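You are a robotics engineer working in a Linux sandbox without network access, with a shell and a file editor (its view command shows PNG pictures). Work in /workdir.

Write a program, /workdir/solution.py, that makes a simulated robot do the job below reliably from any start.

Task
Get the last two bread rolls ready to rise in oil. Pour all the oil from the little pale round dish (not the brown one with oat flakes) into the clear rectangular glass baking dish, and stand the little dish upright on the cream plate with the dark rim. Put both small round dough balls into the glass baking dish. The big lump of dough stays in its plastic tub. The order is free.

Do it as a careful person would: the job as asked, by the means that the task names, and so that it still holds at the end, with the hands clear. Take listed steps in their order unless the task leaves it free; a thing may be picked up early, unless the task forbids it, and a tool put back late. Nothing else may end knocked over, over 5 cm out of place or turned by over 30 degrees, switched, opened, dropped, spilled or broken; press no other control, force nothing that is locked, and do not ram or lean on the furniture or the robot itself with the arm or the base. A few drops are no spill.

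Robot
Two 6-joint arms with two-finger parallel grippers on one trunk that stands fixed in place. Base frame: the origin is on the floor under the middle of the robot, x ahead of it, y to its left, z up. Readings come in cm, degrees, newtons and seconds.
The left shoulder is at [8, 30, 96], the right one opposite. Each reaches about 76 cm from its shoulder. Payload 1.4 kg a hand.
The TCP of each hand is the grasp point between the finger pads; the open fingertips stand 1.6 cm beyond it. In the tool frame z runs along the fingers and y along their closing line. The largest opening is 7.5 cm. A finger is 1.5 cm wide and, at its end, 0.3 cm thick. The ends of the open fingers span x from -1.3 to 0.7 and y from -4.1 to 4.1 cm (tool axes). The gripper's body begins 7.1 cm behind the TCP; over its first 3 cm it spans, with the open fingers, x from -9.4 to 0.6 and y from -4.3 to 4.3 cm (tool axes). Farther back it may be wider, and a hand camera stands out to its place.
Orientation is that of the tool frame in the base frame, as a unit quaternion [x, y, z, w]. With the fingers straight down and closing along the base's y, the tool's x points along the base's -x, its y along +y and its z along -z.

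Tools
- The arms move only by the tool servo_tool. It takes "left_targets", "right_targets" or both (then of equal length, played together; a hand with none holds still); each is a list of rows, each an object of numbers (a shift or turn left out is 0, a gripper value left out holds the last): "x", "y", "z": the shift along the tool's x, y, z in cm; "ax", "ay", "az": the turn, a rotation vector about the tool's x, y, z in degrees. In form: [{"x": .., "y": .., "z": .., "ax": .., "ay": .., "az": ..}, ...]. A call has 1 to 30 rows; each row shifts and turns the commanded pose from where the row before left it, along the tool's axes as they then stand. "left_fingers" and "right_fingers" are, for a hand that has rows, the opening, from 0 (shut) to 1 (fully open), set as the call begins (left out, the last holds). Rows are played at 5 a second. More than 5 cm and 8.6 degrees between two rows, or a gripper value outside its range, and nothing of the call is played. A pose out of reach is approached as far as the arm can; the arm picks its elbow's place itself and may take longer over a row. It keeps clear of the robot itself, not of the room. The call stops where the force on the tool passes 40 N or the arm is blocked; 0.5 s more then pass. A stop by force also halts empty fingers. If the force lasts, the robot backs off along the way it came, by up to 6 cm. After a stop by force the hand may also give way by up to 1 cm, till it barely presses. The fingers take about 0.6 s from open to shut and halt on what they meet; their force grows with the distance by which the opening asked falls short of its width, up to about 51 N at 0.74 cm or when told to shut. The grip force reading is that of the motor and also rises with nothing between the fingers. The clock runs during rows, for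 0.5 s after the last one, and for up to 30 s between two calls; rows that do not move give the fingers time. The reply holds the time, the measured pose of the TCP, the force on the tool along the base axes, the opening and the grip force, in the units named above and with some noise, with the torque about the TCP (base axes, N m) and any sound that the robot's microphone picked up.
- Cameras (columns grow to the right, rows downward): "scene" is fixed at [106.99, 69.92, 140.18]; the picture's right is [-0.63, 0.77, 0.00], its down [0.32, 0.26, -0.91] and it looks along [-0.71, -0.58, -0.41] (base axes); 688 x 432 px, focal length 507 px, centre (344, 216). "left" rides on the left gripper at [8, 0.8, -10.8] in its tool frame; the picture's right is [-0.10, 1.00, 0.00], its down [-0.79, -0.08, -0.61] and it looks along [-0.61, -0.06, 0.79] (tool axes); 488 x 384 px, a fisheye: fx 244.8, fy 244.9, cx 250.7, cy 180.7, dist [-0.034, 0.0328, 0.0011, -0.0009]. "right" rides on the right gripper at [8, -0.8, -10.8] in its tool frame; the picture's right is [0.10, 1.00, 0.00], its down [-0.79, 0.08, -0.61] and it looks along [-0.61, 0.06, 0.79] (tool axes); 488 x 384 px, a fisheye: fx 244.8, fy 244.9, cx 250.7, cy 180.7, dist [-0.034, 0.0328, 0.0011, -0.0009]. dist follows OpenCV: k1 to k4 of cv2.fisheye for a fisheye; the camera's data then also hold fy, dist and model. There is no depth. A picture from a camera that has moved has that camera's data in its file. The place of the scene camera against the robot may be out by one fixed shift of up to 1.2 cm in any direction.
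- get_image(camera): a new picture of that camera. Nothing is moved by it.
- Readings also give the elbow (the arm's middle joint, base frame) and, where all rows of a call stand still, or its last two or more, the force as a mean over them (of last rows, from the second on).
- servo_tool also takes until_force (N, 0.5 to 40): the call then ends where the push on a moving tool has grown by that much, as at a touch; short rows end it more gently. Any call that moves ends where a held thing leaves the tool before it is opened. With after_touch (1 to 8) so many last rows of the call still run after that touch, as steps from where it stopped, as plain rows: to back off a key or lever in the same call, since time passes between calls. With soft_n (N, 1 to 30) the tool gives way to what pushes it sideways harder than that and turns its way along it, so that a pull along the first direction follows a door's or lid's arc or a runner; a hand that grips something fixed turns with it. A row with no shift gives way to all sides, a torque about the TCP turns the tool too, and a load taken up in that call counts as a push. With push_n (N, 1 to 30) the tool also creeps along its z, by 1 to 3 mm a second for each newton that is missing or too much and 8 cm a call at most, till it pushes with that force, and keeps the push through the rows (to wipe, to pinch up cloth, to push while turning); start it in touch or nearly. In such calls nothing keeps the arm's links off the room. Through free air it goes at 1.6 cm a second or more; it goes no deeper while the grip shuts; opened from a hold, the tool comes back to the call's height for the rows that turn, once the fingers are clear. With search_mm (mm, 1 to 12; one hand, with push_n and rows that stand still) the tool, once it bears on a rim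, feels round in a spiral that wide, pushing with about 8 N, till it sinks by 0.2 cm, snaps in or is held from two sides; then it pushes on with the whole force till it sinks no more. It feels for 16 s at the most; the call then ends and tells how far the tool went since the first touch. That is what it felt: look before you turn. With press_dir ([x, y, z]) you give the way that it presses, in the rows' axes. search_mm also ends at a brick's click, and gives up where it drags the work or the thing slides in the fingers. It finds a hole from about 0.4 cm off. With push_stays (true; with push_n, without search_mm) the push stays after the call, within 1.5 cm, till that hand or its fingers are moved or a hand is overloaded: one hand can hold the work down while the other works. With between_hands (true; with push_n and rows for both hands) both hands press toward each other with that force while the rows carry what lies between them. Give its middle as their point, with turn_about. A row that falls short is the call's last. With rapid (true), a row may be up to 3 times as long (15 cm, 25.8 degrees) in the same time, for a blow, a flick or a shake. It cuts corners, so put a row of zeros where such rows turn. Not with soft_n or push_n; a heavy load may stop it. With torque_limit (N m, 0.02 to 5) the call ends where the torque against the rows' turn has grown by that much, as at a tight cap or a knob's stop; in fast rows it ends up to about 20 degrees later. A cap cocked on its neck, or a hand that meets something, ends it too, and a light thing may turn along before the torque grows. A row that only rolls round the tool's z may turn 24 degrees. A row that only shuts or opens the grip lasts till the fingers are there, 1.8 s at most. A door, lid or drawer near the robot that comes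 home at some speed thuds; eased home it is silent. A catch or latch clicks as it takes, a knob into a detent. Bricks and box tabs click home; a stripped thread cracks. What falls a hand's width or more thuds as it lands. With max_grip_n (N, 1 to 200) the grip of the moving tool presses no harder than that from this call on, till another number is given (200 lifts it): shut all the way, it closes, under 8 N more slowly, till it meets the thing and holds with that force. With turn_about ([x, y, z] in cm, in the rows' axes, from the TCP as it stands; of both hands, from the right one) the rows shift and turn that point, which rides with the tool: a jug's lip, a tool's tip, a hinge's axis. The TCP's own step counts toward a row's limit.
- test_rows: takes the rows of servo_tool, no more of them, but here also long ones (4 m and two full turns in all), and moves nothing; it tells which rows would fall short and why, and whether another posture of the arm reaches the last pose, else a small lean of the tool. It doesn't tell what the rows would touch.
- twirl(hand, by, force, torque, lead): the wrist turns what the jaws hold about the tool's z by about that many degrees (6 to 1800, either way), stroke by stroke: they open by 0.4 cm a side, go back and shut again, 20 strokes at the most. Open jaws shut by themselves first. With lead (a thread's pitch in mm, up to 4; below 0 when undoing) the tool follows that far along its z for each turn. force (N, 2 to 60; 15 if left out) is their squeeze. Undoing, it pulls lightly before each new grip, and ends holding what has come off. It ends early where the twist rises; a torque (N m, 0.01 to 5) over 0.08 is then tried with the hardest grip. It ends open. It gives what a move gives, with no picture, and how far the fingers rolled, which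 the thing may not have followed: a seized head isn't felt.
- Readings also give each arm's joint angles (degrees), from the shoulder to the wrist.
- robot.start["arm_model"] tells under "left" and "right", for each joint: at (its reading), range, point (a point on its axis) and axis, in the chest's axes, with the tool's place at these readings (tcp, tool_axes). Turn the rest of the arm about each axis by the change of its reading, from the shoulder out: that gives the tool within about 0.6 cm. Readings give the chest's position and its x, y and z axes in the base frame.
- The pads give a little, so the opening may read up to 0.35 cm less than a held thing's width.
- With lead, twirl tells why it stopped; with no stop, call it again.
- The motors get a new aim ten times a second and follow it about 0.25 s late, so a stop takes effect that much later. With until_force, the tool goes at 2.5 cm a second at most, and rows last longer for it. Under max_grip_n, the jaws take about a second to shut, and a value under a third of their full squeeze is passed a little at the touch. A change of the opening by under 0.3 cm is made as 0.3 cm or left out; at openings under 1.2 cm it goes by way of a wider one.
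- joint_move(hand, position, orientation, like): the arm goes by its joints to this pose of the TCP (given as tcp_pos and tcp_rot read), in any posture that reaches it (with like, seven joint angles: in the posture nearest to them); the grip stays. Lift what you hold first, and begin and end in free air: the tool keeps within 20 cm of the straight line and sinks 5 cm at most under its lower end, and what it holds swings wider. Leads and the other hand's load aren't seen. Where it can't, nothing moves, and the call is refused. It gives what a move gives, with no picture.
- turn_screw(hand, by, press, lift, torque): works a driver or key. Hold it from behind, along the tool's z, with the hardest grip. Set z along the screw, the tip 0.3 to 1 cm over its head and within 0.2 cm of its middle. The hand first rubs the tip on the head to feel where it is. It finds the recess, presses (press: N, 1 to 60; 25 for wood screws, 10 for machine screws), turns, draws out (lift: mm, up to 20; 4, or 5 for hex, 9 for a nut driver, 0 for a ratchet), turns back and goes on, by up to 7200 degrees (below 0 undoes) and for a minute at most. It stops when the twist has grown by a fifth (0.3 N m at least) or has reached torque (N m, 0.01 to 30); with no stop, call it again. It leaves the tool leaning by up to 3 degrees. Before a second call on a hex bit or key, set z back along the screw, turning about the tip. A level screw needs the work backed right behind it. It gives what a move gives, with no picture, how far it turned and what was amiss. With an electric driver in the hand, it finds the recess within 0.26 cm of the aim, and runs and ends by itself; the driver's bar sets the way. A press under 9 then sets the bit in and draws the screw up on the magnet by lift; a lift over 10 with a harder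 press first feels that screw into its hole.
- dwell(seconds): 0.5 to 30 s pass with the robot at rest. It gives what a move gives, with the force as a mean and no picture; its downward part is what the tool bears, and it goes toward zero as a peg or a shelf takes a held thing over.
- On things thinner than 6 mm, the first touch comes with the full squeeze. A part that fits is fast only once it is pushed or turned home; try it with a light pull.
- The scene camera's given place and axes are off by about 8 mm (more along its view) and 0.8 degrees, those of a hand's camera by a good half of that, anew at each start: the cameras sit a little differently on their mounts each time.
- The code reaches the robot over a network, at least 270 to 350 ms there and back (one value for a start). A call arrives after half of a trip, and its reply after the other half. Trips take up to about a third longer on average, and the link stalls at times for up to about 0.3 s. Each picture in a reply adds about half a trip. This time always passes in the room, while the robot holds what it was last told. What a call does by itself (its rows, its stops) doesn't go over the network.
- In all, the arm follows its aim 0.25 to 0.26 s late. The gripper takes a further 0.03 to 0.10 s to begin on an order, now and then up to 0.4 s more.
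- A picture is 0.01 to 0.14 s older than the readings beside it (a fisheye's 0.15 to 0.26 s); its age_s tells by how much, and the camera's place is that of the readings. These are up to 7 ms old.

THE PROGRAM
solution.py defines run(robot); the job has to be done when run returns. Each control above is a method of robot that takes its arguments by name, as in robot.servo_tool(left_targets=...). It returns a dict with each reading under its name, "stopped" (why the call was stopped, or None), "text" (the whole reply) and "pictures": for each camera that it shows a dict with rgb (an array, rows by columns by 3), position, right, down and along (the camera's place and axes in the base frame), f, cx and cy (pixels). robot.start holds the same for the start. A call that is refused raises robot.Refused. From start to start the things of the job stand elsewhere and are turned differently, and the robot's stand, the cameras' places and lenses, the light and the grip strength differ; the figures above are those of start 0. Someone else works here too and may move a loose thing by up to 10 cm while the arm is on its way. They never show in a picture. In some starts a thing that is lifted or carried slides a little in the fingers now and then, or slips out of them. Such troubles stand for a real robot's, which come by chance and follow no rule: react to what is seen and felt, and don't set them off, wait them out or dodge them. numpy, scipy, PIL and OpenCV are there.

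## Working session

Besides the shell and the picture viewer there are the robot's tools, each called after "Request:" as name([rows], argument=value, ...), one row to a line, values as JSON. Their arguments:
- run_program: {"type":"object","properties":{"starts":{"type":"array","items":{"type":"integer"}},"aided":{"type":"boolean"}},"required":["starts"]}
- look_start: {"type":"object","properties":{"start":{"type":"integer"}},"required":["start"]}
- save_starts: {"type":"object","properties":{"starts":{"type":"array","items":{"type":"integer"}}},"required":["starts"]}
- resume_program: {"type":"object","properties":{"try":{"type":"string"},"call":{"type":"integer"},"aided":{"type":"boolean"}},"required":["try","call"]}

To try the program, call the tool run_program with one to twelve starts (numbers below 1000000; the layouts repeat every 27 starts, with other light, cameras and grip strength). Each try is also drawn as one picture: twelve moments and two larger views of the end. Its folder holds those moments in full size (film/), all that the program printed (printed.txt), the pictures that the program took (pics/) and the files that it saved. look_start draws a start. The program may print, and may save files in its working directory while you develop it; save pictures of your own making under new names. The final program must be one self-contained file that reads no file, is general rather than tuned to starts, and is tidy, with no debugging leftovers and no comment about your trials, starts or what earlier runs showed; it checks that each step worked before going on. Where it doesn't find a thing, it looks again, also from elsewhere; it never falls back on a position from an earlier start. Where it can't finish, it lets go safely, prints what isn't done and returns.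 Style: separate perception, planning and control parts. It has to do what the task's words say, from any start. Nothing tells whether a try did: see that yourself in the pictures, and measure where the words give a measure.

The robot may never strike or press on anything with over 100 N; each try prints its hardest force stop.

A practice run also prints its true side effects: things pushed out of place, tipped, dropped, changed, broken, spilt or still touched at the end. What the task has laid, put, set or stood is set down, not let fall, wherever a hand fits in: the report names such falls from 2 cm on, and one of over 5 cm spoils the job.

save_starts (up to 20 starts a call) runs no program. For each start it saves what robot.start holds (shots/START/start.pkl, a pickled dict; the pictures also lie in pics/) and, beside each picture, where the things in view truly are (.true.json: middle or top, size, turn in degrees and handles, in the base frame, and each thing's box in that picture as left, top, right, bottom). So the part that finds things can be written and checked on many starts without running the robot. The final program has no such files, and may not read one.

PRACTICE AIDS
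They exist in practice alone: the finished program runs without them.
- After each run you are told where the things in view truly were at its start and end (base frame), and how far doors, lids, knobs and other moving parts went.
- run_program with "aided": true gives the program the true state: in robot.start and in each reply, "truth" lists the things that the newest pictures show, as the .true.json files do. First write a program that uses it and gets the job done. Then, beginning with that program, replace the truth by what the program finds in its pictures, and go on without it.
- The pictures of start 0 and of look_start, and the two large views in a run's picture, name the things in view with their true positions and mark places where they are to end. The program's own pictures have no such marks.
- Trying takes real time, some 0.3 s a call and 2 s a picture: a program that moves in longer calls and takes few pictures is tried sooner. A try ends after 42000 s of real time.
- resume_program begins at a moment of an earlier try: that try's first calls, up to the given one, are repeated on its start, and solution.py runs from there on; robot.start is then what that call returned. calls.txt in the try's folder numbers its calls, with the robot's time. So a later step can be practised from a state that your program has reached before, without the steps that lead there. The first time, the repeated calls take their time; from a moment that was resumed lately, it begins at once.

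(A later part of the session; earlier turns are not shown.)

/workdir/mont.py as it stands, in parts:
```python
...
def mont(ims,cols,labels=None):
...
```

Request:
run_program(starts=[52025,52026,52027,52028,52029,52030,52031,52032,52033,52034,52035,52036])

```text
start 52025: the program ran to its end; ended at 240 s after 117 calls; force stops 0; side effects: none; picture: runs/052_start52025/film.png
truly, at the start (base frame, cm): oil dish middle [45.2, -2.5, 91.5], turned 5.0 degrees; glass baking dish middle [54.9, 24.7, 92.7], turned 2.0 degrees; side plate middle [62.0, 0.0, 90.9], turned -90.0 degrees; dough ball middle [60.9, 46.1, 91.5]; glass dish top [54.9, 24.7, 90.5], turned 2.0 degrees; dough ball middle [48.0, 45.9, 91.5]; right bench cupboard drawer middle [60.0, -25.0, 77.9], slid to 0.0 (shut 0.0, open 47.5)
truly, at the end (base frame, cm): oil dish middle [62.0, -0.1, 91.9], turned 24.0 degrees; glass baking dish middle [54.9, 24.7, 92.7], turned 2.0 degrees; side plate middle [62.0, 0.0, 90.9], turned -90.0 degrees; dough ball middle [50.0, 24.6, 92.1]; glass dish top [54.9, 24.7, 90.5], turned 2.0 degrees; dough ball middle [60.7, 24.4, 92.1]
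truly, parts that move: right bench cupboard drawer slides from 0 (shut) to 475 (open) mm: 0 at the start, 0 to 0 on the way, 0 at the end; middle bench cupboard drawer slides from 0 (shut) to 475 (open) mm: 0 at the start, 0 to 0 on the way, 0 at the end; kitchen scale tare button slides from 0 (shut) to 2 (open) mm: -0 at the start, -0 to -0 on the way, -0 at the end

start 52026: the program ran to its end; ended at 268 s after 127 calls; force stops 0; side effects: none; picture: runs/052_start52026/film.png
truly, at the start (base frame, cm): oil dish middle [46.2, -7.7, 91.5], turned -20.0 degrees; glass baking dish middle [56.0, 25.0, 92.7], turned 0.0 degrees; side plate middle [62.0, 0.0, 90.9], turned -90.0 degrees; dough ball middle [60.9, 46.1, 91.5]; glass dish top [56.0, 25.0, 90.5], turned 0.0 degrees; dough ball middle [48.0, 45.9, 91.5]; right bench cupboard drawer middle [60.0, -25.0, 77.9], slid to 0.0 (shut 0.0, open 47.5)
truly, at the end (base frame, cm): oil dish middle [62.6, -0.5, 91.9], turned -5.0 degrees; glass baking dish middle [56.0, 25.0, 92.7], turned 0.0 degrees; side plate middle [62.0, 0.0, 90.9], turned -90.0 degrees; dough ball middle [58.7, 21.2, 92.1]; glass dish top [56.0, 25.0, 90.5], turned 0.0 degrees; dough ball middle [51.7, 24.3, 92.1]
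truly, parts that move: right bench cupboard drawer slides from 0 (shut) to 475 (open) mm: 0 at the start, 0 to 0 on the way, 0 at the end; middle bench cupboard drawer slides from 0 (shut) to 475 (open) mm: 0 at the start, 0 to 0 on the way, 0 at the end; kitchen scale tare button slides from 0 (shut) to 2 (open) mm: -0 at the start, -0 to -0 on the way, -0 at the end

start 52027: the program ran to its end; ended at 316 s after 159 calls; force stops 0; side effects: spilled 31 ml or g; something was spilt; picture: runs/052_start52027/film.png
truly, at the start (base frame, cm): oil dish middle [45.1, 0.7, 91.5], turned 170.0 degrees; glass baking dish middle [56.0, 20.0, 92.7], turned 0.0 degrees; side plate middle [62.0, -5.0, 90.9], turned -90.0 degrees; dough ball middle [60.9, 41.1, 91.5]; glass dish top [56.0, 20.0, 90.5], turned 0.0 degrees; dough ball middle [48.0, 40.9, 91.5]; right bench cupboard drawer middle [60.0, -30.0, 77.9], slid to 0.0 (shut 0.0, open 47.5); middle bench cupboard drawer middle [60.0, 30.0, 77.9], slid to 0.0 (shut 0.0, open 47.5)
truly, at the end (base frame, cm): oil dish middle [62.1, -5.0, 91.9], turned 142.0 degrees; glass baking dish middle [56.0, 20.0, 92.7], turned 0.0 degrees; side plate middle [62.0, -5.0, 90.9], turned -90.0 degrees; dough ball middle [58.4, 21.0, 92.1]; glass dish top [56.0, 20.0, 90.5], turned 0.0 degrees; dough ball middle [48.2, 20.6, 92.2]
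truly, parts that move: right bench cupboard drawer slides from 0 (shut) to 475 (open) mm: 0 at the start, 0 to 0 on the way, 0 at the end; middle bench cupboard drawer slides from 0 (shut) to 475 (open) mm: 0 at the start, 0 to 0 on the way, 0 at the end; kitchen scale tare button slides from 0 (shut) to 2 (open) mm: -0 at the start, -0 to -0 on the way, -0 at the end
stopped in row 8 (left hand): the held thing left the tool; the commanded pose is now the measured one; looking again
the oil dish is not in the fingers; looking again

start 52028: the program ran to its end; ended at 241 s after 119 calls; force stops 0; side effects: none; picture: runs/052_start52028/film.png
truly, at the start (base frame, cm): oil dish middle [41.8, -6.4, 91.5], turned -75.0 degrees; glass baking dish middle [53.4, 24.3, 92.7], turned 2.0 degrees; side plate middle [62.0, 0.0, 90.9], turned -90.0 degrees; dough ball middle [60.9, 46.1, 91.5]; glass dish top [53.4, 24.3, 90.5], turned 2.0 degrees; dough ball middle [48.0, 45.9, 91.5]; right bench cupboard drawer middle [60.0, -25.0, 77.9], slid to 0.0 (shut 0.0, open 47.5)
truly, at the end (base frame, cm): oil dish middle [61.6, 0.5, 91.9], turned -27.0 degrees; glass baking dish middle [53.4, 24.3, 92.7], turned 2.0 degrees; side plate middle [62.0, 0.0, 90.9], turned -90.0 degrees; dough ball middle [47.5, 23.7, 92.1]; glass dish top [53.4, 24.3, 90.5], turned 2.0 degrees; dough ball middle [58.6, 24.1, 92.1]
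truly, parts that move: right bench cupboard drawer slides from 0 (shut) to 475 (open) mm: 0 at the start, 0 to 0 on the way, 0 at the end; middle bench cupboard drawer slides from 0 (shut) to 475 (open) mm: 0 at the start, 0 to 0 on the way, 0 at the end; kitchen scale tare button slides from 0 (shut) to 2 (open) mm: -0 at the start, -0 to -0 on the way, -0 at the end

start 52029: the program ran to its end; ended at 221 s after 115 calls; force stops 0; side effects: none; picture: runs/052_start52029/film.png
truly, at the start (base frame, cm): oil dish middle [36.1, 9.3, 91.5], turned -84.0 degrees; glass baking dish middle [51.0, 30.0, 92.7], turned 0.0 degrees; side plate middle [57.0, 5.0, 90.9], turned -90.0 degrees; dough ball middle [55.9, 51.1, 91.5]; glass dish top [51.0, 30.0, 90.5], turned 0.0 degrees; dough ball middle [43.0, 50.9, 91.5]; middle bench cupboard drawer middle [55.0, 40.0, 77.9], slid to 0.0 (shut 0.0, open 47.5)
truly, at the end (base frame, cm): oil dish middle [57.0, 4.6, 91.9], turned -114.0 degrees; glass baking dish middle [51.0, 30.0, 92.7], turned 0.0 degrees; side plate middle [57.0, 5.0, 90.9], turned -90.0 degrees; dough ball middle [59.3, 31.3, 92.1]; glass dish top [51.0, 30.0, 90.5], turned 0.0 degrees; dough ball middle [48.2, 31.4, 92.1]; middle bench cupboard drawer middle [55.0, 40.0, 77.9], slid to 0.0 (shut 0.0, open 47.5)
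truly, parts that move: middle bench cupboard drawer slides from 0 (shut) to 475 (open) mm: 0 at the start, 0 to 0 on the way, 0 at the end; right bench cupboard drawer slides from 0 (shut) to 475 (open) mm: 0 at the start, 0 to 0 on the way, 0 at the end; kitchen scale tare button slides from 0 (shut) to 2 (open) mm: -0 at the start, -0 to -0 on the way, -0 at the end

start 52030: the program ran to its end; ended at 517 s after 224 calls; force stops 0; side effects: none; picture: runs/052_start52030/film.png
truly, at the start (base frame, cm): oil dish middle [45.9, -10.7, 91.5], turned -2.0 degrees; glass baking dish middle [56.0, 25.0, 92.7], turned 0.0 degrees; side plate middle [62.0, 0.0, 90.9], turned -90.0 degrees; dough ball middle [60.9, 46.1, 91.5]; glass dish top [56.0, 25.0, 90.5], turned 0.0 degrees; dough ball middle [48.0, 45.9, 91.5]; right bench cupboard drawer middle [60.0, -25.0, 77.9], slid to 0.0 (shut 0.0, open 47.5)
truly, at the end (base frame, cm): oil dish middle [62.2, 0.0, 91.9], turned 49.0 degrees; glass baking dish middle [56.0, 25.0, 92.7], turned 0.0 degrees; side plate middle [62.0, 0.0, 90.9], turned -90.0 degrees; dough ball middle [50.3, 25.1, 92.4]; glass dish top [56.0, 25.0, 90.5], turned 0.0 degrees; dough ball middle [62.0, 25.3, 92.1]
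truly, parts that move: right bench cupboard drawer slides from 0 (shut) to 475 (open) mm: 0 at the start, 0 to 0 on the way, 0 at the end; middle bench cupboard drawer slides from 0 (shut) to 475 (open) mm: 0 at the start, 0 to 0 on the way, 0 at the end; kitchen scale tare button slides from 0 (shut) to 2 (open) mm: -0 at the start, -0 to -0 on the way, -0 at the end
no dough ball was found; looking again
no dough ball was found; looking again
no dough ball was found; looking again
Not done: only 1 of the 2 dough balls are seen in the glass dish

start 52031: the program ran to its end; ended at 260 s after 130 calls; force stops 0; side effects: none; picture: runs/052_start52031/film.png
truly, at the start (base frame, cm): oil dish middle [46.6, 0.8, 91.5], turned -172.0 degrees; glass baking dish middle [53.5, 29.2, 92.7], turned 175.0 degrees; side plate middle [62.0, 0.0, 90.9], turned -90.0 degrees; dough ball middle [60.9, 46.1, 91.5]; glass dish top [53.5, 29.2, 90.5], turned 175.0 degrees; dough ball middle [48.0, 45.9, 91.5]; right bench cupboard drawer middle [60.0, -25.0, 77.9], slid to 0.0 (shut 0.0, open 47.5)
truly, at the end (base frame, cm): oil dish middle [61.4, 0.2, 91.9], turned -156.0 degrees; glass baking dish middle [53.5, 29.2, 92.7], turned 175.0 degrees; side plate middle [62.0, 0.0, 90.9], turned -90.0 degrees; dough ball middle [58.7, 28.7, 92.1]; glass dish top [53.5, 29.2, 90.5], turned 175.0 degrees; dough ball middle [48.7, 29.5, 92.1]
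truly, parts that move: right bench cupboard drawer slides from 0 (shut) to 475 (open) mm: 0 at the start, 0 to 0 on the way, 0 at the end; middle bench cupboard drawer slides from 0 (shut) to 475 (open) mm: 0 at the start, 0 to 0 on the way, 0 at the end; kitchen scale tare button slides from 0 (shut) to 2 (open) mm: -0 at the start, -0 to -0 on the way, -0 at the end

start 52032: the program ran to its end; ended at 263 s after 140 calls; force stops 0; side effects: spilled 26 ml or g; something was spilt; picture: runs/052_start52032/film.png
truly, at the start (base frame, cm): oil dish middle [36.1, -14.0, 91.5], turned 47.0 degrees; glass baking dish middle [46.2, 20.5, 92.7], turned 177.0 degrees; side plate middle [57.0, -5.0, 90.9], turned -90.0 degrees; dough ball middle [55.9, 41.1, 91.5]; glass dish top [46.2, 20.5, 90.5], turned 177.0 degrees; dough ball middle [43.0, 40.9, 91.5]; right bench cupboard drawer middle [55.0, -30.0, 77.9], slid to 0.0 (shut 0.0, open 47.5); middle bench cupboard drawer middle [55.0, 30.0, 77.9], slid to 0.0 (shut 0.0, open 47.5)
truly, at the end (base frame, cm): oil dish middle [57.4, -5.3, 91.9], turned 85.0 degrees; glass baking dish middle [46.2, 20.5, 92.7], turned 177.0 degrees; side plate middle [57.0, -5.0, 90.9], turned -90.0 degrees; dough ball middle [53.0, 20.5, 92.1]; glass dish top [46.2, 20.5, 90.5], turned 177.0 degrees; dough ball middle [38.2, 20.8, 92.1]
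truly, parts that move: right bench cupboard drawer slides from 0 (shut) to 475 (open) mm: 0 at the start, 0 to 0 on the way, 0 at the end; middle bench cupboard drawer slides from 0 (shut) to 475 (open) mm: 0 at the start, 0 to 0 on the way, 0 at the end; kitchen scale tare button slides from 0 (shut) to 2 (open) mm: -0 at the start, -0 to -0 on the way, -0 at the end

start 52033: the program ran to its end; ended at 217 s after 112 calls; force stops 0; side effects: none; picture: runs/052_start52033/film.png
truly, at the start (base frame, cm): oil dish middle [39.4, -14.9, 91.5], turned -123.0 degrees; glass baking dish middle [52.6, 15.8, 92.7], turned 2.0 degrees; side plate middle [62.0, -10.0, 90.9], turned -90.0 degrees; dough ball middle [60.9, 36.1, 91.5]; glass dish top [52.6, 15.8, 90.5], turned 2.0 degrees; dough ball middle [48.0, 35.9, 91.5]; right bench cupboard drawer middle [60.0, -35.0, 77.9], slid to 0.0 (shut 0.0, open 47.5); middle bench cupboard drawer middle [60.0, 25.0, 77.9], slid to 0.0 (shut 0.0, open 47.5)
truly, at the end (base frame, cm): oil dish middle [62.5, -10.0, 91.9], turned -134.0 degrees; glass baking dish middle [52.6, 15.8, 92.7], turned 2.0 degrees; side plate middle [62.0, -10.0, 90.9], turned -90.0 degrees; dough ball middle [56.2, 12.2, 92.1]; glass dish top [52.6, 15.8, 90.5], turned 2.0 degrees; dough ball middle [48.3, 14.8, 92.1]
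truly, parts that move: right bench cupboard drawer slides from 0 (shut) to 475 (open) mm: 0 at the start, 0 to 0 on the way, 0 at the end; middle bench cupboard drawer slides from 0 (shut) to 475 (open) mm: 0 at the start, 0 to 0 on the way, 0 at the end; kitchen scale tare button slides from 0 (shut) to 2 (open) mm: -0 at the start, -0 to -0 on the way, -0 at the end

start 52034: the program ran to its end; ended at 315 s after 160 calls; force stops 0; side effects: none; picture: runs/052_start52034/film.png
truly, at the start (base frame, cm): oil dish middle [46.4, -0.9, 91.5], turned 14.0 degrees; glass baking dish middle [51.8, 26.5, 92.7], turned -166.0 degrees; side plate middle [62.0, 0.0, 90.9], turned -90.0 degrees; dough ball middle [60.9, 46.1, 91.5]; glass dish top [51.8, 26.5, 90.5], turned -166.0 degrees; dough ball middle [48.0, 45.9, 91.5]; right bench cupboard drawer middle [60.0, -25.0, 77.9], slid to 0.0 (shut 0.0, open 47.5)
truly, at the end (base frame, cm): oil dish middle [62.3, -0.2, 91.9], turned -1.0 degrees; glass baking dish middle [51.8, 26.5, 92.7], turned -166.0 degrees; side plate middle [62.0, 0.0, 90.9], turned -90.0 degrees; dough ball middle [45.3, 25.1, 92.1]; glass dish top [51.8, 26.5, 90.5], turned -166.0 degrees; dough ball middle [57.2, 27.9, 92.1]
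truly, parts that move: right bench cupboard drawer slides from 0 (shut) to 475 (open) mm: 0 at the start, 0 to 0 on the way, 0 at the end; middle bench cupboard drawer slides from 0 (shut) to 475 (open) mm: 0 at the start, 0 to 0 on the way, 0 at the end; kitchen scale tare button slides from 0 (shut) to 2 (open) mm: -0 at the start, -0 to -0 on the way, -0 at the end
stopped in row 12 (left hand): the held thing left the tool; the commanded pose is now the measured one; looking again
the dough ball has slipped out; looking again

start 52035: the program ran to its end; ended at 245 s after 122 calls; force stops 0; side effects: none; picture: runs/052_start52035/film.png
truly, at the start (base frame, cm): oil dish middle [42.8, -11.2, 91.5], turned 175.0 degrees; glass baking dish middle [52.9, 20.3, 92.7], turned -6.0 degrees; side plate middle [62.0, -5.0, 90.9], turned -90.0 degrees; dough ball middle [60.9, 41.1, 91.5]; glass dish top [52.9, 20.3, 90.5], turned -6.0 degrees; dough ball middle [48.0, 40.9, 91.5]; right bench cupboard drawer middle [60.0, -30.0, 77.9], slid to 0.0 (shut 0.0, open 47.5)
truly, at the end (base frame, cm): oil dish middle [62.5, -5.1, 91.9], turned -134.0 degrees; glass baking dish middle [52.9, 20.3, 92.7], turned -6.0 degrees; side plate middle [62.0, -5.0, 90.9], turned -90.0 degrees; dough ball middle [60.2, 18.9, 92.1]; glass dish top [52.9, 20.3, 90.5], turned -6.0 degrees; dough ball middle [45.0, 20.2, 92.1]
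truly, parts that move: right bench cupboard drawer slides from 0 (shut) to 475 (open) mm: 0 at the start, 0 to 0 on the way, 0 at the end; middle bench cupboard drawer slides from 0 (shut) to 475 (open) mm: 0 at the start, 0 to 0 on the way, 0 at the end; kitchen scale tare button slides from 0 (shut) to 2 (open) mm: -0 at the start, -0 to -0 on the way, -0 at the end

start 52036: the program ran to its end; ended at 752 s after 337 calls; force stops 0; side effects: spilled 26 ml or g; glass dish was pushed out of place; something was spilt; picture: runs/052_start52036/film.png
truly, at the start (base frame, cm): oil dish middle [40.5, -10.7, 91.5], turned 40.0 degrees; glass baking dish middle [52.5, 14.8, 92.7], turned 178.0 degrees; side plate middle [62.0, -10.0, 90.9], turned -90.0 degrees; dough ball middle [60.9, 36.1, 91.5]; glass dish top [52.5, 14.8, 90.5], turned 178.0 degrees; dough ball middle [48.0, 35.9, 91.5]; right bench cupboard drawer middle [60.0, -35.0, 77.9], slid to 0.0 (shut 0.0, open 47.5); middle bench cupboard drawer middle [60.0, 25.0, 77.9], slid to 0.0 (shut 0.0, open 47.5)
truly, at the end (base frame, cm): oil dish middle [61.0, -9.3, 91.9], turned 53.0 degrees; glass baking dish middle [52.3, 29.2, 92.7], turned 176.0 degrees; side plate middle [62.0, -10.0, 90.9], turned -90.0 degrees; dough ball middle [60.6, 41.3, 91.5]; glass dish top [52.3, 29.2, 90.5], turned 176.0 degrees; dough ball middle [47.9, 41.9, 91.5]
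truly, parts that move: right bench cupboard drawer slides from 0 (shut) to 475 (open) mm: 0 at the start, 0 to 0 on the way, 0 at the end; middle bench cupboard drawer slides from 0 (shut) to 475 (open) mm: 0 at the start, 0 to 0 on the way, 0 at the end; kitchen scale tare button slides from 0 (shut) to 2 (open) mm: -0 at the start, -0 to -0 on the way, -0 at the end; dial turns from 0 (shut) to 355 (open) degrees: 0 at the start, 0 to 0 on the way, 0 at the end
the oil dish has slid down in the fingers; looking again
the right hand fell short of its goal; looking again
the right hand fell short of its goal; looking again
the right hand fell short of its goal; looking again
the right hand fell short of its goal; looking again
the left hand fell short of its goal; looking again
the left hand fell short of its goal; looking again
the dough ball is not where it was; looking again
the dough ball is not where it was; looking again
the dough ball is not where it was; looking again
the dough ball is not where it was; looking again
the dough ball is not where it was; looking again
the dough ball is not where it was; looking again
the dough ball is not where it was; looking again
the dough ball is not where it was; looking again
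the dough ball is not where it was; looking again
the dough ball is not where it was; looking again
Not done: only 0 of the 2 dough balls are seen in the glass dish
```

```bash
cd /workdir; ls runs/052_start52027 runs/052_start52027/pics | head -100; cat runs/052_start52027/calls.txt | head -80
```

```text
runs/052_start52027:
calls.txt
film
film.png
pics
printed.txt
solution.py

runs/052_start52027/pics:
000_left.json
000_left.png
000_right.json
000_right.png
000_scene.json
000_scene.png
004_scene.json
004_scene.png
007_right.json
007_right.png
008_scene.json
008_scene.png
009_scene.json
009_scene.png
014_left.json
014_left.png
015_scene.json
015_scene.png
016_scene.json
016_scene.png
017_scene.json
017_scene.png
020_left.json
020_left.png
021_scene.json
021_scene.png
022_scene.json
022_scene.png
025_left.json
025_left.png
028_left.json
028_left.png
030_left.json
030_left.png
034_left.json
034_left.png
038_left.json
038_left.png
039_scene.json
039_scene.png
044_scene.json
044_scene.png
047_right.json
047_right.png
048_scene.json
048_scene.png
049_scene.json
049_scene.png
054_left.json
054_left.png
055_scene.json
055_scene.png
056_scene.json
056_scene.png
057_scene.json
057_scene.png
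060_left.json
060_left.png
061_scene.json
061_scene.png
062_scene.json
062_scene.png
064_left.json
064_left.png
067_left.json
067_left.png
069_left.json
069_left.png
073_left.json
073_left.png
075_left.json
075_left.png
076_scene.json
076_scene.png
079_left.json
079_left.png
080_scene.json
080_scene.png
086_left.json
086_left.png
088_left.json
088_left.png
090_scene.json
090_scene.png
092_scene.json
092_scene.png
094_left.json
094_left.png
095_scene.json
095_scene.png
097_scene.json
1 4.1 s servo_tool
2 8.4 s servo_tool
3 8.7 s get_image
4 14.8 s servo_tool
5 15.1 s get_image
6 16.1 s get_image
7 17.0 s get_image
8 23.2 s servo_tool
9 28.3 s servo_tool
10 28.6 s get_image
11 29.6 s get_image
12 30.2 s get_image
13 31.8 s get_image
14 37.7 s servo_tool
15 38.0 s get_image
16 38.8 s get_image
17 39.4 s get_image
18 42.1 s servo_tool
19 43.4 s servo_tool
20 43.7 s get_image
21 46.1 s servo_tool
22 46.4 s get_image
23 48.5 s servo_tool
24 48.8 s get_image
25 50.7 s servo_tool
26 52.2 s servo_tool
27 52.5 s get_image
28 56.2 s servo_tool
29 57.7 s servo_tool
30 58.0 s get_image
31 58.6 s get_image
32 61.6 s servo_tool
33 62.9 s dwell
34 68.4 s servo_tool
35 68.8 s get_image
36 74.6 s servo_tool
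37 74.9 s get_image
38 75.8 s get_image
39 76.5 s get_image
40 82.5 s servo_tool
41 87.6 s servo_tool
42 87.9 s get_image
43 88.9 s get_image
44 89.6 s get_image
45 90.7 s get_image
46 99.0 s servo_tool
47 99.4 s get_image
48 100.2 s get_image
49 100.8 s get_image
50 103.7 s servo_tool
51 104.0 s get_image
52 106.3 s servo_tool
53 106.7 s get_image
54 108.9 s servo_tool
55 109.2 s get_image
56 111.3 s servo_tool
57 113.0 s servo_tool
58 113.3 s get_image
59 116.8 s servo_tool
60 117.2 s get_image
61 117.8 s get_image
62 124.4 s servo_tool
63 124.8 s get_image
64 125.4 s get_image
65 132.9 s servo_tool
66 139.0 s servo_tool
67 142.9 s dwell
68 143.3 s get_image
69 150.1 s servo_tool
70 150.4 s get_image
71 151.1 s get_image
72 155.9 s servo_tool
73 156.3 s get_image
74 159.0 s servo_tool
75 159.4 s get_image
76 160.2 s get_image
77 162.7 s servo_tool
78 163.1 s get_image
79 165.8 s servo_tool
80 166.1 s get_image
```

View /workdir/runs/052_start52027/film.png

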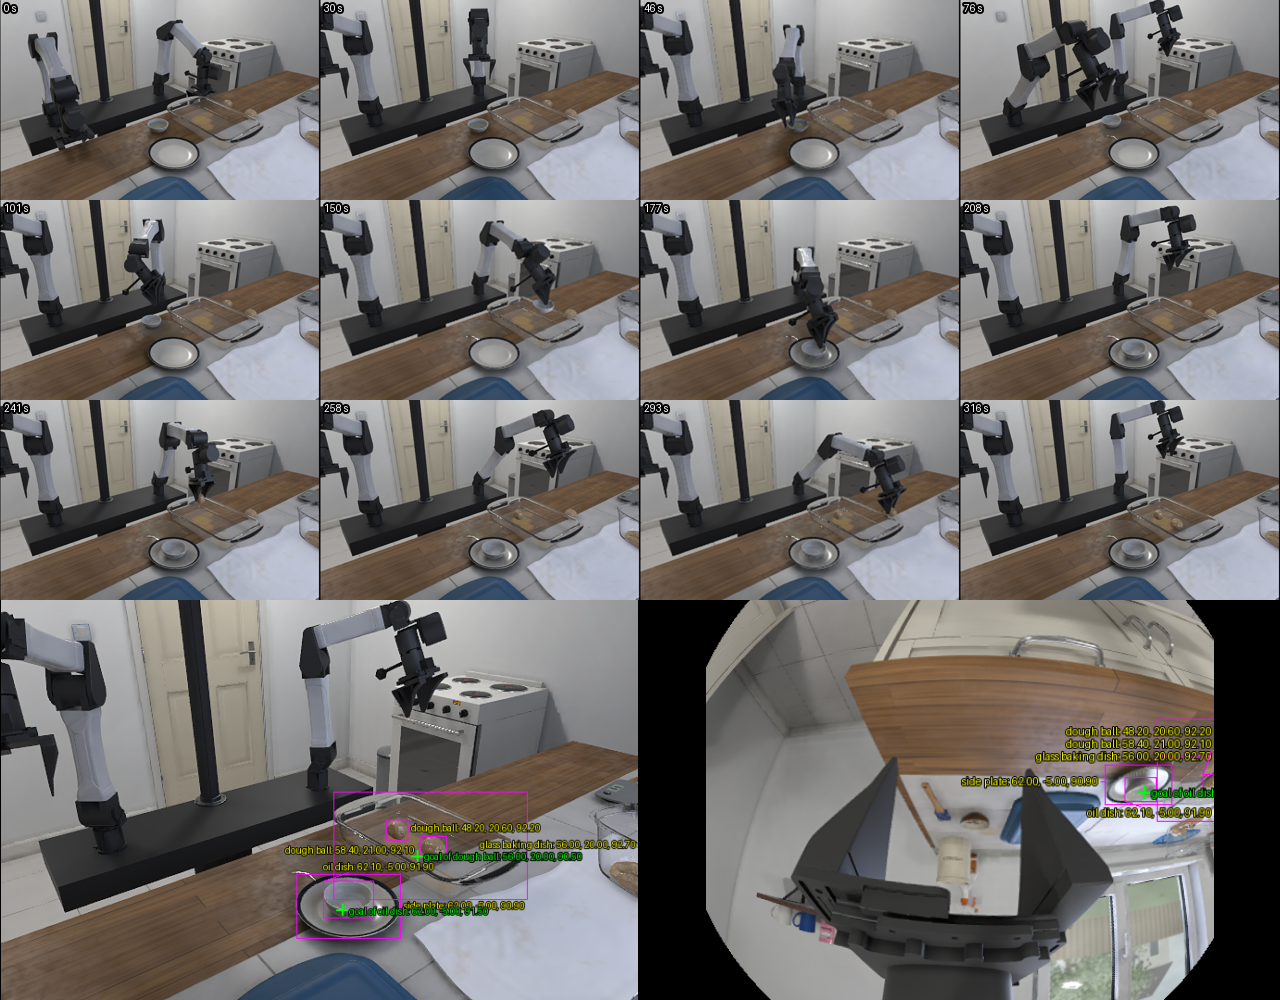

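```bash
cd /workdir && cat src/d_ctrl.py
```

```text
# ============================================ Control =============================================


class Mishap(Exception):
    """A step did not go as planned; it may work when tried afresh."""


class NotFound(Mishap):
    """A thing is nowhere to be seen on the worktop."""


class Arm:
    """Moves one hand through poses in the base frame and keeps its readings."""
    SAFE_HEIGHT = WORKTOP + GLASS_HEIGHT + 4.5

    def __init__(self, robot, hand):
        self.robot, self.hand = robot, hand
        self.side = 1 if hand == "left" else -1
        self.kinematics = Kinematics(robot.start, hand)
        self.rest = pose([28, self.side * 46, 112], tool_axes(self.side * 5, 20))
        self.read(robot.start)
        self.aim = self.pose

    def read(self, readings):
        self.pose = tool_pose(readings, self.hand)
        self.opening = readings[self.hand + "_gripper_width"]

    def rows(self, path):
        """The servo rows for this path, with overlong steps split up."""
        rows, last = [], self.aim
        for goal in path:
            for left in range(int(max(gap(last, goal) / (4.8, 8.4))) + 1, 0, -1):
                step = inverse(last) @ between(last, goal, 1 / left)
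                values = map(float, [*step[:3, 3], *rotvec(step[:3, :3])])
                rows.append(dict(zip(("x", "y", "z", "ax", "ay", "az"), values)))
                last = last @ step
        return rows

    def play(self, path, opening=None, **options):
        rows = self.rows(path)
        if opening is not None:
            options[self.hand + "_fingers"] = float(opening / FULL_OPENING)
        for first in range(0, len(rows), 30):
            reply = self.robot.servo_tool(**{self.hand + "_targets": rows[first:first + 30]}, **options)
            self.read(reply)
            if reply["stopped"]:
                break
        note('  %s t=%.1f aim %s lag %s %s open %.2f F %s %s' % (self.hand, reply['time_s'], path[-1][:3, 3], self.pose[:3, 3] - path[-1][:3, 3], rotvec(self.pose[:3, :3] @ path[-1][:3, :3].T).round(1), self.opening, reply[self.hand + '_wrist_force'], reply['stopped'] or ''), *[l for l in reply['text'].split('\n') if 'reach' in l or 'sound' in l or 'hear' in l])  # DEBUG
        arrived = not reply["stopped"] and all(gap(path[-1], self.pose) < (3.5, 8.0))
        self.aim = path[-1] if arrived else self.pose
        if not arrived:
            raise Mishap(reply["stopped"] or f"the {self.hand} hand fell short of its goal")

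    def move(self, *waypoints, speed=16.0, turn_speed=36.0, **options):
        self.play(within_reach(self.kinematics, eased_path([self.aim, *waypoints], speed, turn_speed)), **options)

    def travel(self, goal, height=SAFE_HEIGHT, **options):
        """Goes to the goal above everything that stands on the worktop."""
        lifted = [shifted(end, max(0, height - end[2, 3]) * UP) for end in (self.aim, goal)]
        self.move(*lifted, goal, **options)

    def park(self):
        if gap(self.pose, self.rest)[0] > 3:
            self.travel(self.rest)

    def ahead_of(self, goal):
        """The aim that takes the hand to the goal while the joints lag as they do now."""
        return pose(goal[:3, 3] + self.aim[:3, 3] - self.pose[:3, 3],
                    goal[:3, :3] @ self.pose[:3, :3].T @ self.aim[:3, :3])

    def settle(self, goal, tolerance=0.25, tries=3, speed=5.0):
        """Brings the readings to the goal in spite of the joints' sag and friction."""
        for _ in range(tries):
            if any(gap(goal, self.pose) > (tolerance, 1.5)):
                self.move(self.ahead_of(goal), speed=speed, turn_speed=12.0)

    def touch_down(self, goal):
        """Lowers the hand at the goal's place till it no longer follows, then eases off.

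        Friction stalls the joints as well, so a halt well above the goal counts only under a firmer push.
        """
        self.settle(shifted(goal, 1.1 * UP), 0.5, 1)
        for _ in range(9):
            height = self.pose[2, 3]
            self.move(self.ahead_of(pose([*goal[:2, 3], height - 0.6], goal[:3, :3])), speed=3.0)
            least_lead = 0.9 if self.pose[2, 3] < goal[2, 3] + 0.6 else 2.0
            if height - self.pose[2, 3] < 0.15 and self.pose[2, 3] - self.aim[2, 3] > least_lead:
                break
        self.move(shifted(self.aim, (self.pose[2, 3] - self.aim[2, 3]) * UP), speed=4.0)

    def grip(self, opening, force=200.0, rows=3):
        self.play([self.aim] * rows, opening, max_grip_n=force)

    def wait(self, seconds):
        self.read(self.robot.dwell(seconds=seconds))
        note('  wait open %.2f' % self.opening)  # DEBUG

    def let_grip_settle(self):
        """Waits till the fingers no longer sink into what they hold."""
        for _ in range(4):
            opening = self.opening
            self.wait(1.0)
            if opening - self.opening < 0.1:
                break
```

```bash
cd /workdir; cat mont.py; cat dg.sh; cat mk.sh; for s in 52032 52036; do echo == $s; ls runs/052_start$s/pics | grep -v json | head -50 | tr '\n' ' '; echo; head -70 runs/052_start$s/calls.txt | tr '\n' ';'; echo; done
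```

```text
import pickle,sys,numpy as np,cv2
def mont(ims,cols,labels=None):
    h,w=ims[0].shape[:2]
    rows=(len(ims)+cols-1)//cols
    o=np.zeros((rows*h,cols*w,3),np.uint8)
    for k,im in enumerate(ims):
        im=im.copy()
        if labels: cv2.putText(im,str(labels[k]),(5,20),0,0.7,(255,255,0),2)
        o[k//cols*h:k//cols*h+h,k%cols*w:k%cols*w+w]=im
    return o
if __name__=='__main__':
    cam=sys.argv[1]; ids=[int(a) for a in sys.argv[3:]]
    ims=[pickle.load(open(f'shots/{i}/start.pkl','rb'))['pictures'][cam]['rgb'] for i in ids]
    cv2.imwrite(sys.argv[2],mont(ims,3 if cam=='scene' else 4,ids)[:,:,::-1])
#!/bin/bash
# dg.sh RUN PATTERN BEFORE AFTER
sed -e 's/_run_code\.//; s/|glass \[[^]]*\]//; s/|side  \[[^]]*\]//' runs/$1/dbg.txt | grep -v "^detect plate scene\|^detect glass dish scene" | grep -B$3 -A$4 -m${5:-1} "$2" | cut -c1-${6:-200}
#!/bin/bash
cd /workdir
if [ "$1" = final ]; then cat src/a_geom.py src/b0_view.py src/b1_find.py src/c_plan.py src/d_ctrl.py src/e_job.py | grep -v '# DEBUG$' > solution.py
else cat src/a_geom.py src/b0_view.py src/b1_find.py src/c_plan.py src/d_ctrl.py src/e_job.py src/z_dev.py > solution.py; fi
python -c "import solution" && wc -l solution.py
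== 52032
000_left.png 000_right.png 000_scene.png 004_scene.png 007_right.png 008_scene.png 009_scene.png 011_right.png 012_scene.png 013_scene.png 014_scene.png 020_left.png 021_scene.png 022_scene.png 025_left.png 030_left.png 039_left.png 043_left.png 046_left.png 050_left.png 053_left.png 054_scene.png 058_left.png 059_scene.png 061_left.png 062_scene.png 068_left.png 071_left.png 072_scene.png 074_scene.png 076_left.png 077_scene.png 093_right.png 096_scene.png 097_scene.png 098_scene.png 100_left.png 101_scene.png 103_left.png 104_scene.png 107_left.png 114_left.png 122_scene.png 127_left.png 128_scene.png 129_scene.png 130_scene.png 132_left.png 133_scene.png 135_left.png 
1 2.3 s servo_tool;2 5.4 s servo_tool;3 5.7 s get_image;4 11.6 s servo_tool;5 11.9 s get_image;6 12.8 s get_image;7 13.7 s get_image;8 17.8 s servo_tool;9 18.1 s get_image;10 19.0 s get_image;11 19.6 s get_image;12 21.1 s get_image;13 27.1 s servo_tool;14 33.9 s servo_tool;15 34.9 s servo_tool;16 35.2 s get_image;17 36.0 s get_image;18 36.6 s get_image;19 39.2 s servo_tool;20 40.6 s servo_tool;21 40.9 s get_image;22 43.1 s servo_tool;23 44.8 s servo_tool;24 46.0 s servo_tool;25 46.3 s get_image;26 47.7 s servo_tool;27 48.9 s servo_tool;28 50.7 s servo_tool;29 52.1 s servo_tool;30 54.1 s servo_tool;31 55.5 s servo_tool;32 55.9 s get_image;33 58.1 s servo_tool;34 59.7 s servo_tool;35 60.0 s get_image;36 61.5 s servo_tool;37 63.3 s servo_tool;38 63.6 s get_image;39 65.4 s servo_tool;40 67.0 s servo_tool;41 67.3 s get_image;42 71.2 s servo_tool;43 71.5 s get_image;44 72.1 s get_image;45 79.5 s servo_tool;46 81.3 s servo_tool;47 81.6 s get_image;48 82.2 s get_image;49 86.1 s servo_tool;50 86.4 s get_image;51 86.9 s get_image;52 94.3 s servo_tool;53 100.3 s servo_tool;54 104.1 s dwell;55 104.4 s get_image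;56 111.1 s servo_tool;57 111.4 s get_image;58 112.0 s get_image;59 116.6 s servo_tool;60 116.9 s get_image;61 119.6 s servo_tool;62 119.9 s get_image;63 121.1 s get_image;64 123.5 s servo_tool;65 124.9 s servo_tool;66 126.3 s servo_tool;67 127.7 s servo_tool;68 129.1 s servo_tool;69 130.5 s servo_tool;70 131.9 s servo_tool;
== 52036
000_left.png 000_right.png 000_scene.png 004_scene.png 007_right.png 008_scene.png 009_scene.png 011_right.png 012_scene.png 013_scene.png 014_scene.png 017_right.png 018_scene.png 019_scene.png 022_right.png 025_right.png 027_right.png 031_right.png 047_scene.png 050_right.png 051_scene.png 052_scene.png 054_right.png 055_scene.png 056_scene.png 057_scene.png 060_right.png 061_scene.png 062_scene.png 064_right.png 067_right.png 069_right.png 073_right.png 077_right.png 078_scene.png 082_right.png 083_scene.png 085_right.png 086_scene.png 088_right.png 089_scene.png 091_right.png 092_scene.png 096_right.png 097_scene.png 103_right.png 104_scene.png 116_scene.png 118_right.png 119_scene.png 
1 3.9 s servo_tool;2 8.2 s servo_tool;3 8.7 s get_image;4 14.4 s servo_tool;5 14.7 s get_image;6 15.7 s get_image;7 16.7 s get_image;8 20.5 s servo_tool;9 20.8 s get_image;10 21.9 s get_image;11 22.6 s get_image;12 24.0 s get_image;13 29.1 s servo_tool;14 29.5 s get_image;15 30.3 s get_image;16 31.0 s get_image;17 33.8 s servo_tool;18 35.1 s servo_tool;19 35.4 s get_image;20 37.8 s servo_tool;21 38.2 s get_image;22 40.3 s servo_tool;23 40.7 s get_image;24 42.8 s servo_tool;25 44.5 s servo_tool;26 44.9 s get_image;27 46.5 s servo_tool;28 47.9 s servo_tool;29 49.4 s servo_tool;30 50.9 s servo_tool;31 52.3 s servo_tool;32 53.8 s servo_tool;33 55.3 s servo_tool;34 57.0 s servo_tool;35 58.9 s servo_tool;36 61.3 s servo_tool;37 66.1 s servo_tool;38 66.4 s get_image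;39 72.1 s servo_tool;40 72.5 s get_image;41 73.4 s get_image;42 74.2 s get_image;43 77.9 s servo_tool;44 78.2 s get_image;45 79.3 s get_image;46 80.0 s get_image;47 81.0 s get_image;48 86.0 s servo_tool;49 86.4 s get_image;50 87.2 s get_image;51 87.9 s get_image;52 90.9 s servo_tool;53 91.2 s get_image;54 93.6 s servo_tool;55 93.9 s get_image;56 96.1 s servo_tool;57 96.5 s get_image;58 98.6 s servo_tool;59 100.3 s servo_tool;60 100.6 s get_image;61 104.2 s servo_tool;62 105.7 s servo_tool;63 106.1 s get_image;64 106.8 s get_image;65 112.6 s servo_tool;66 114.0 s dwell;67 114.3 s get_image;68 115.0 s get_image;69 118.2 s servo_tool;70 118.6 s get_image;
```

View /workdir/runs/052_start52032/film.png

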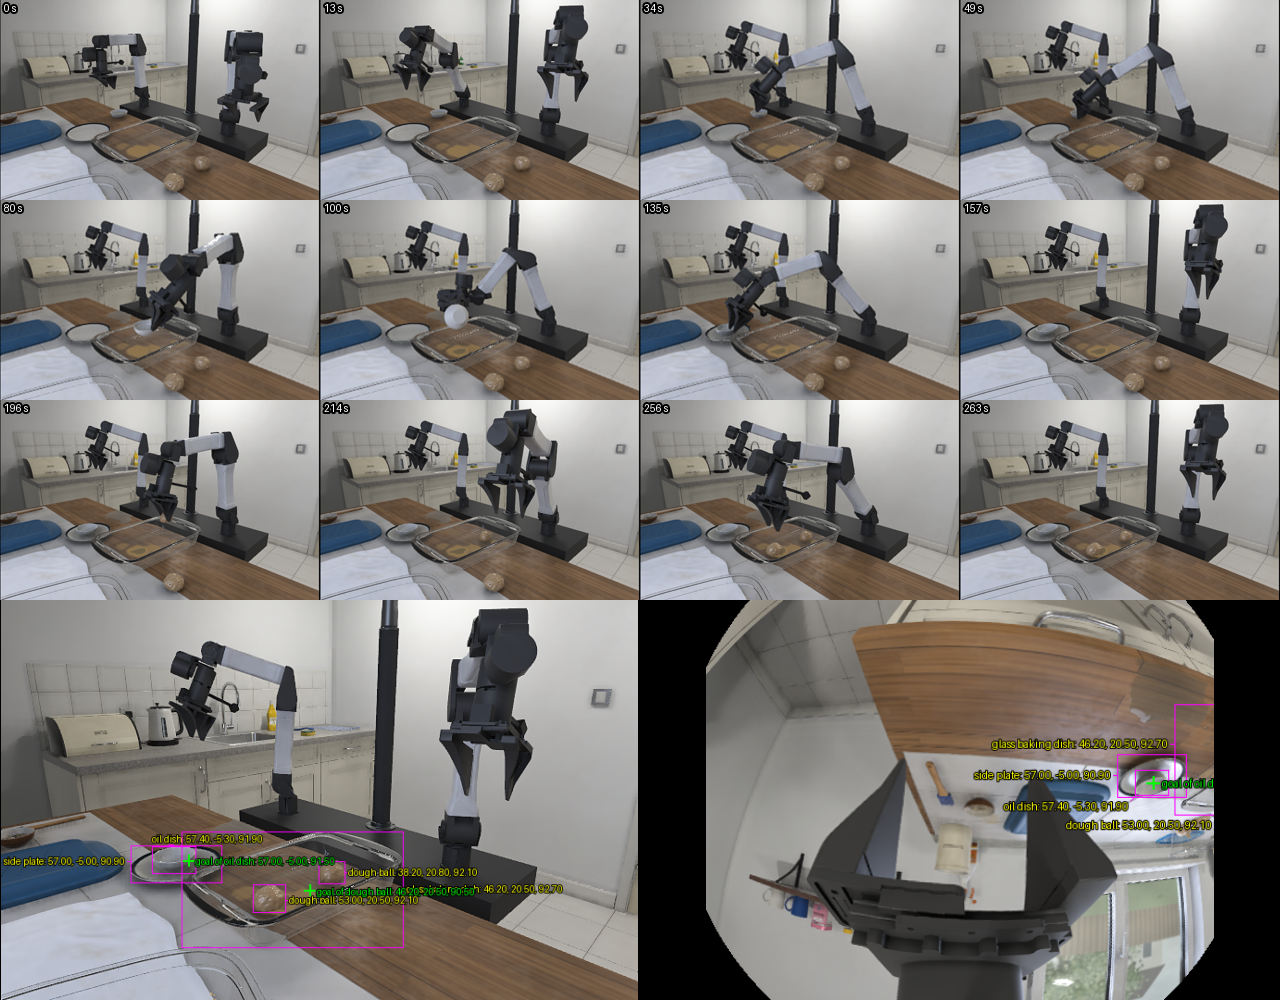

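View /workdir/runs/052_start52036/film.png

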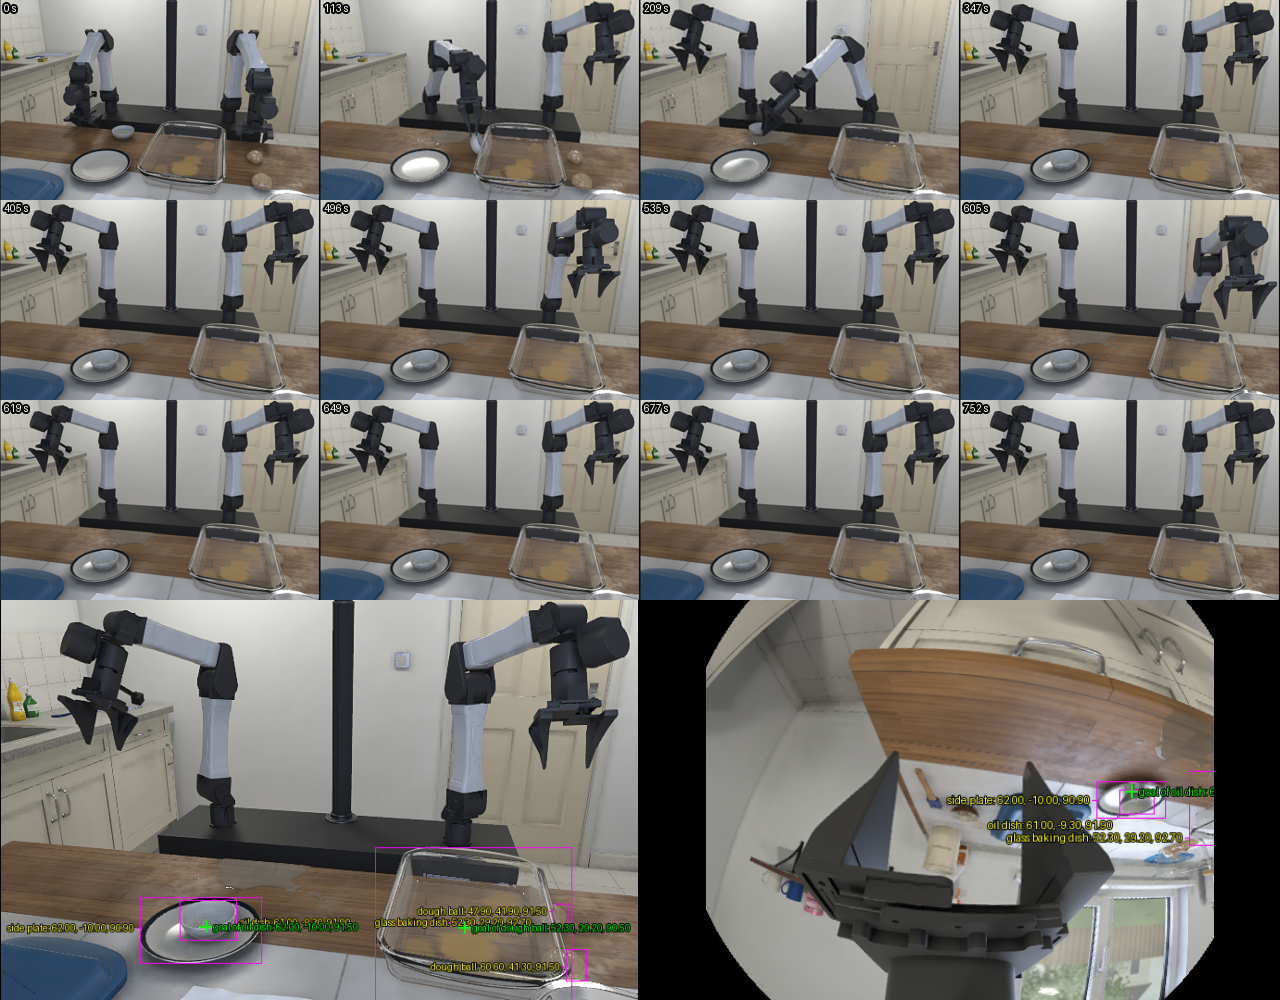

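```bash
cd /workdir; cat > seq.py <<'E'
import sys,cv2,glob,os
from mont import mont
run=sys.argv[1]; names=sys.argv[3:]
ims=[cv2.imread(f'runs/{run}/pics/{n}.png') for n in names]
ims=[cv2.resize(i,(488,384)) for i in ims]
cv2.imwrite(sys.argv[2],mont(ims,3,names))
E
python seq.py 052_start52027 v/a.png 020_left 025_left 028_left 030_left 034_left 038_left
python seq.py 052_start52032 v/b.png 025_left 030_left 039_left 043_left 046_left 050_left 053_left 058_left 061_left
python seq.py 052_start52036 v/c.png 022_right 025_right 027_right 031_right 060_right 064_right 067_right 069_right 073_right 077_right 082_right 085_right
cat runs/052_start52027/pics/034_left.json; cat rs.py; cat src/z_dev.py
```

```text
{"position": [32.02, 8.24, 95.59], "right": [0.7175, 0.6451, 0.2628], "down": [-0.0912, -0.287, 0.9536], "along": [0.6905, -0.7083, -0.1471], "f": 244.8, "cx": 250.7, "cy": 180.7, "fy": 244.9, "dist": [-0.034, 0.0328, 0.0011, -0.0009], "model": "fisheye", "age_s": 0.186}# rs.py RUNPREFIX : short summary of runs
import sys,glob,re,pickle,numpy as np
from data import tdict
for d in sorted(glob.glob(f'runs/{sys.argv[1]}*'),key=lambda s:(s[:8],int(s.split('start')[1]))):
    try: txt=open(d+'/dbg.txt').read().split('\n')
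    except FileNotFoundError: continue
    L=pickle.load(open(d+'/log.pkl','rb'))
    t=[o['time_s'] for n,k,o in L if 'time_s' in o][-1]
    carry=[];depth=[]
    for l in txt:
        m=re.search(r'oil d \[(.*?)\]( tilt (\d+))?',l)
        if m and 'watch_bowl' in l: carry.append('%.1f/%s'%(float(m[1].split(',')[2]),m[3] or 0))
        if l.startswith('depth'): depth.append(l[6:])
    print(d[5:],'t=%.0f'%t,'| bowl z/tilt',' '.join(carry),'| depth',' '.join(depth))
    print('    ',' '.join(l[:60] for l in txt if l.startswith(('oil tint','pour '))),'| dough',' '.join('%.0f/%.0f'%tuple(map(float,l.split()[3:5])) for l in txt if l.startswith('dough in')))
    for l in txt:
        if l.startswith(('MISHAP','Traceback')) or 'heard' in l: print('     !',l[:60] if 'heard' not in l else l[:14]+l[l.index('heard'):])


import pickle as _pk, sys as _sys, time as _time, traceback as _tb
np.set_printoptions(precision=2, suppress=True, linewidth=250)
_notes = []
def note(*a): _notes.append(' '.join(str(x) for x in a))
class _Rec:
    def __init__(s, r):
        s._r = r; s.start = r.start; s.Refused = r.Refused; s.log = [('start', {}, r.start)]; s.T = None
    def __getattr__(s, n):
        f = getattr(s._r, n)
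        def g(*a, **k):
            o = f(*a, **k)
            st = [x.name for x in _tb.extract_stack()[:-1] if x.name not in ('run', '_run', 'attempt', 'look', 'play', 'move', '<module>')][-3:]
            s.log.append((n, dict(k, _a=a, tag='.'.join(st[-2:]), stack=st), o))
            if n == 'get_image':
                t = ['%s %s%s' % (t['name'][:5], t['centre'], ' tilt %s' % t['tilt'] if t.get('tilt') and t['name'] != 'dough ball' else '') for t in o.get('truth') or [] if t['name'] in ('oil dish', 'side plate', 'glass baking dish', 'dough ball')]
                note('PIC #%d' % (len(s.log) - 1), k['camera'], '.'.join(st), '|'.join(sorted(t)))
            return o
        return g
_run = run
def run(robot):
    robot = _Rec(robot); t0 = _time.process_time()
    try:
        _run(robot)
    except Exception:
        note(_tb.format_exc()); raise
    finally:
        note('cpu %.0f' % (_time.process_time() - t0))
        _pk.dump(robot.log, open('log.pkl', 'wb')); open('dbg.txt', 'w').write('\n'.join(_notes) + '\n')
```

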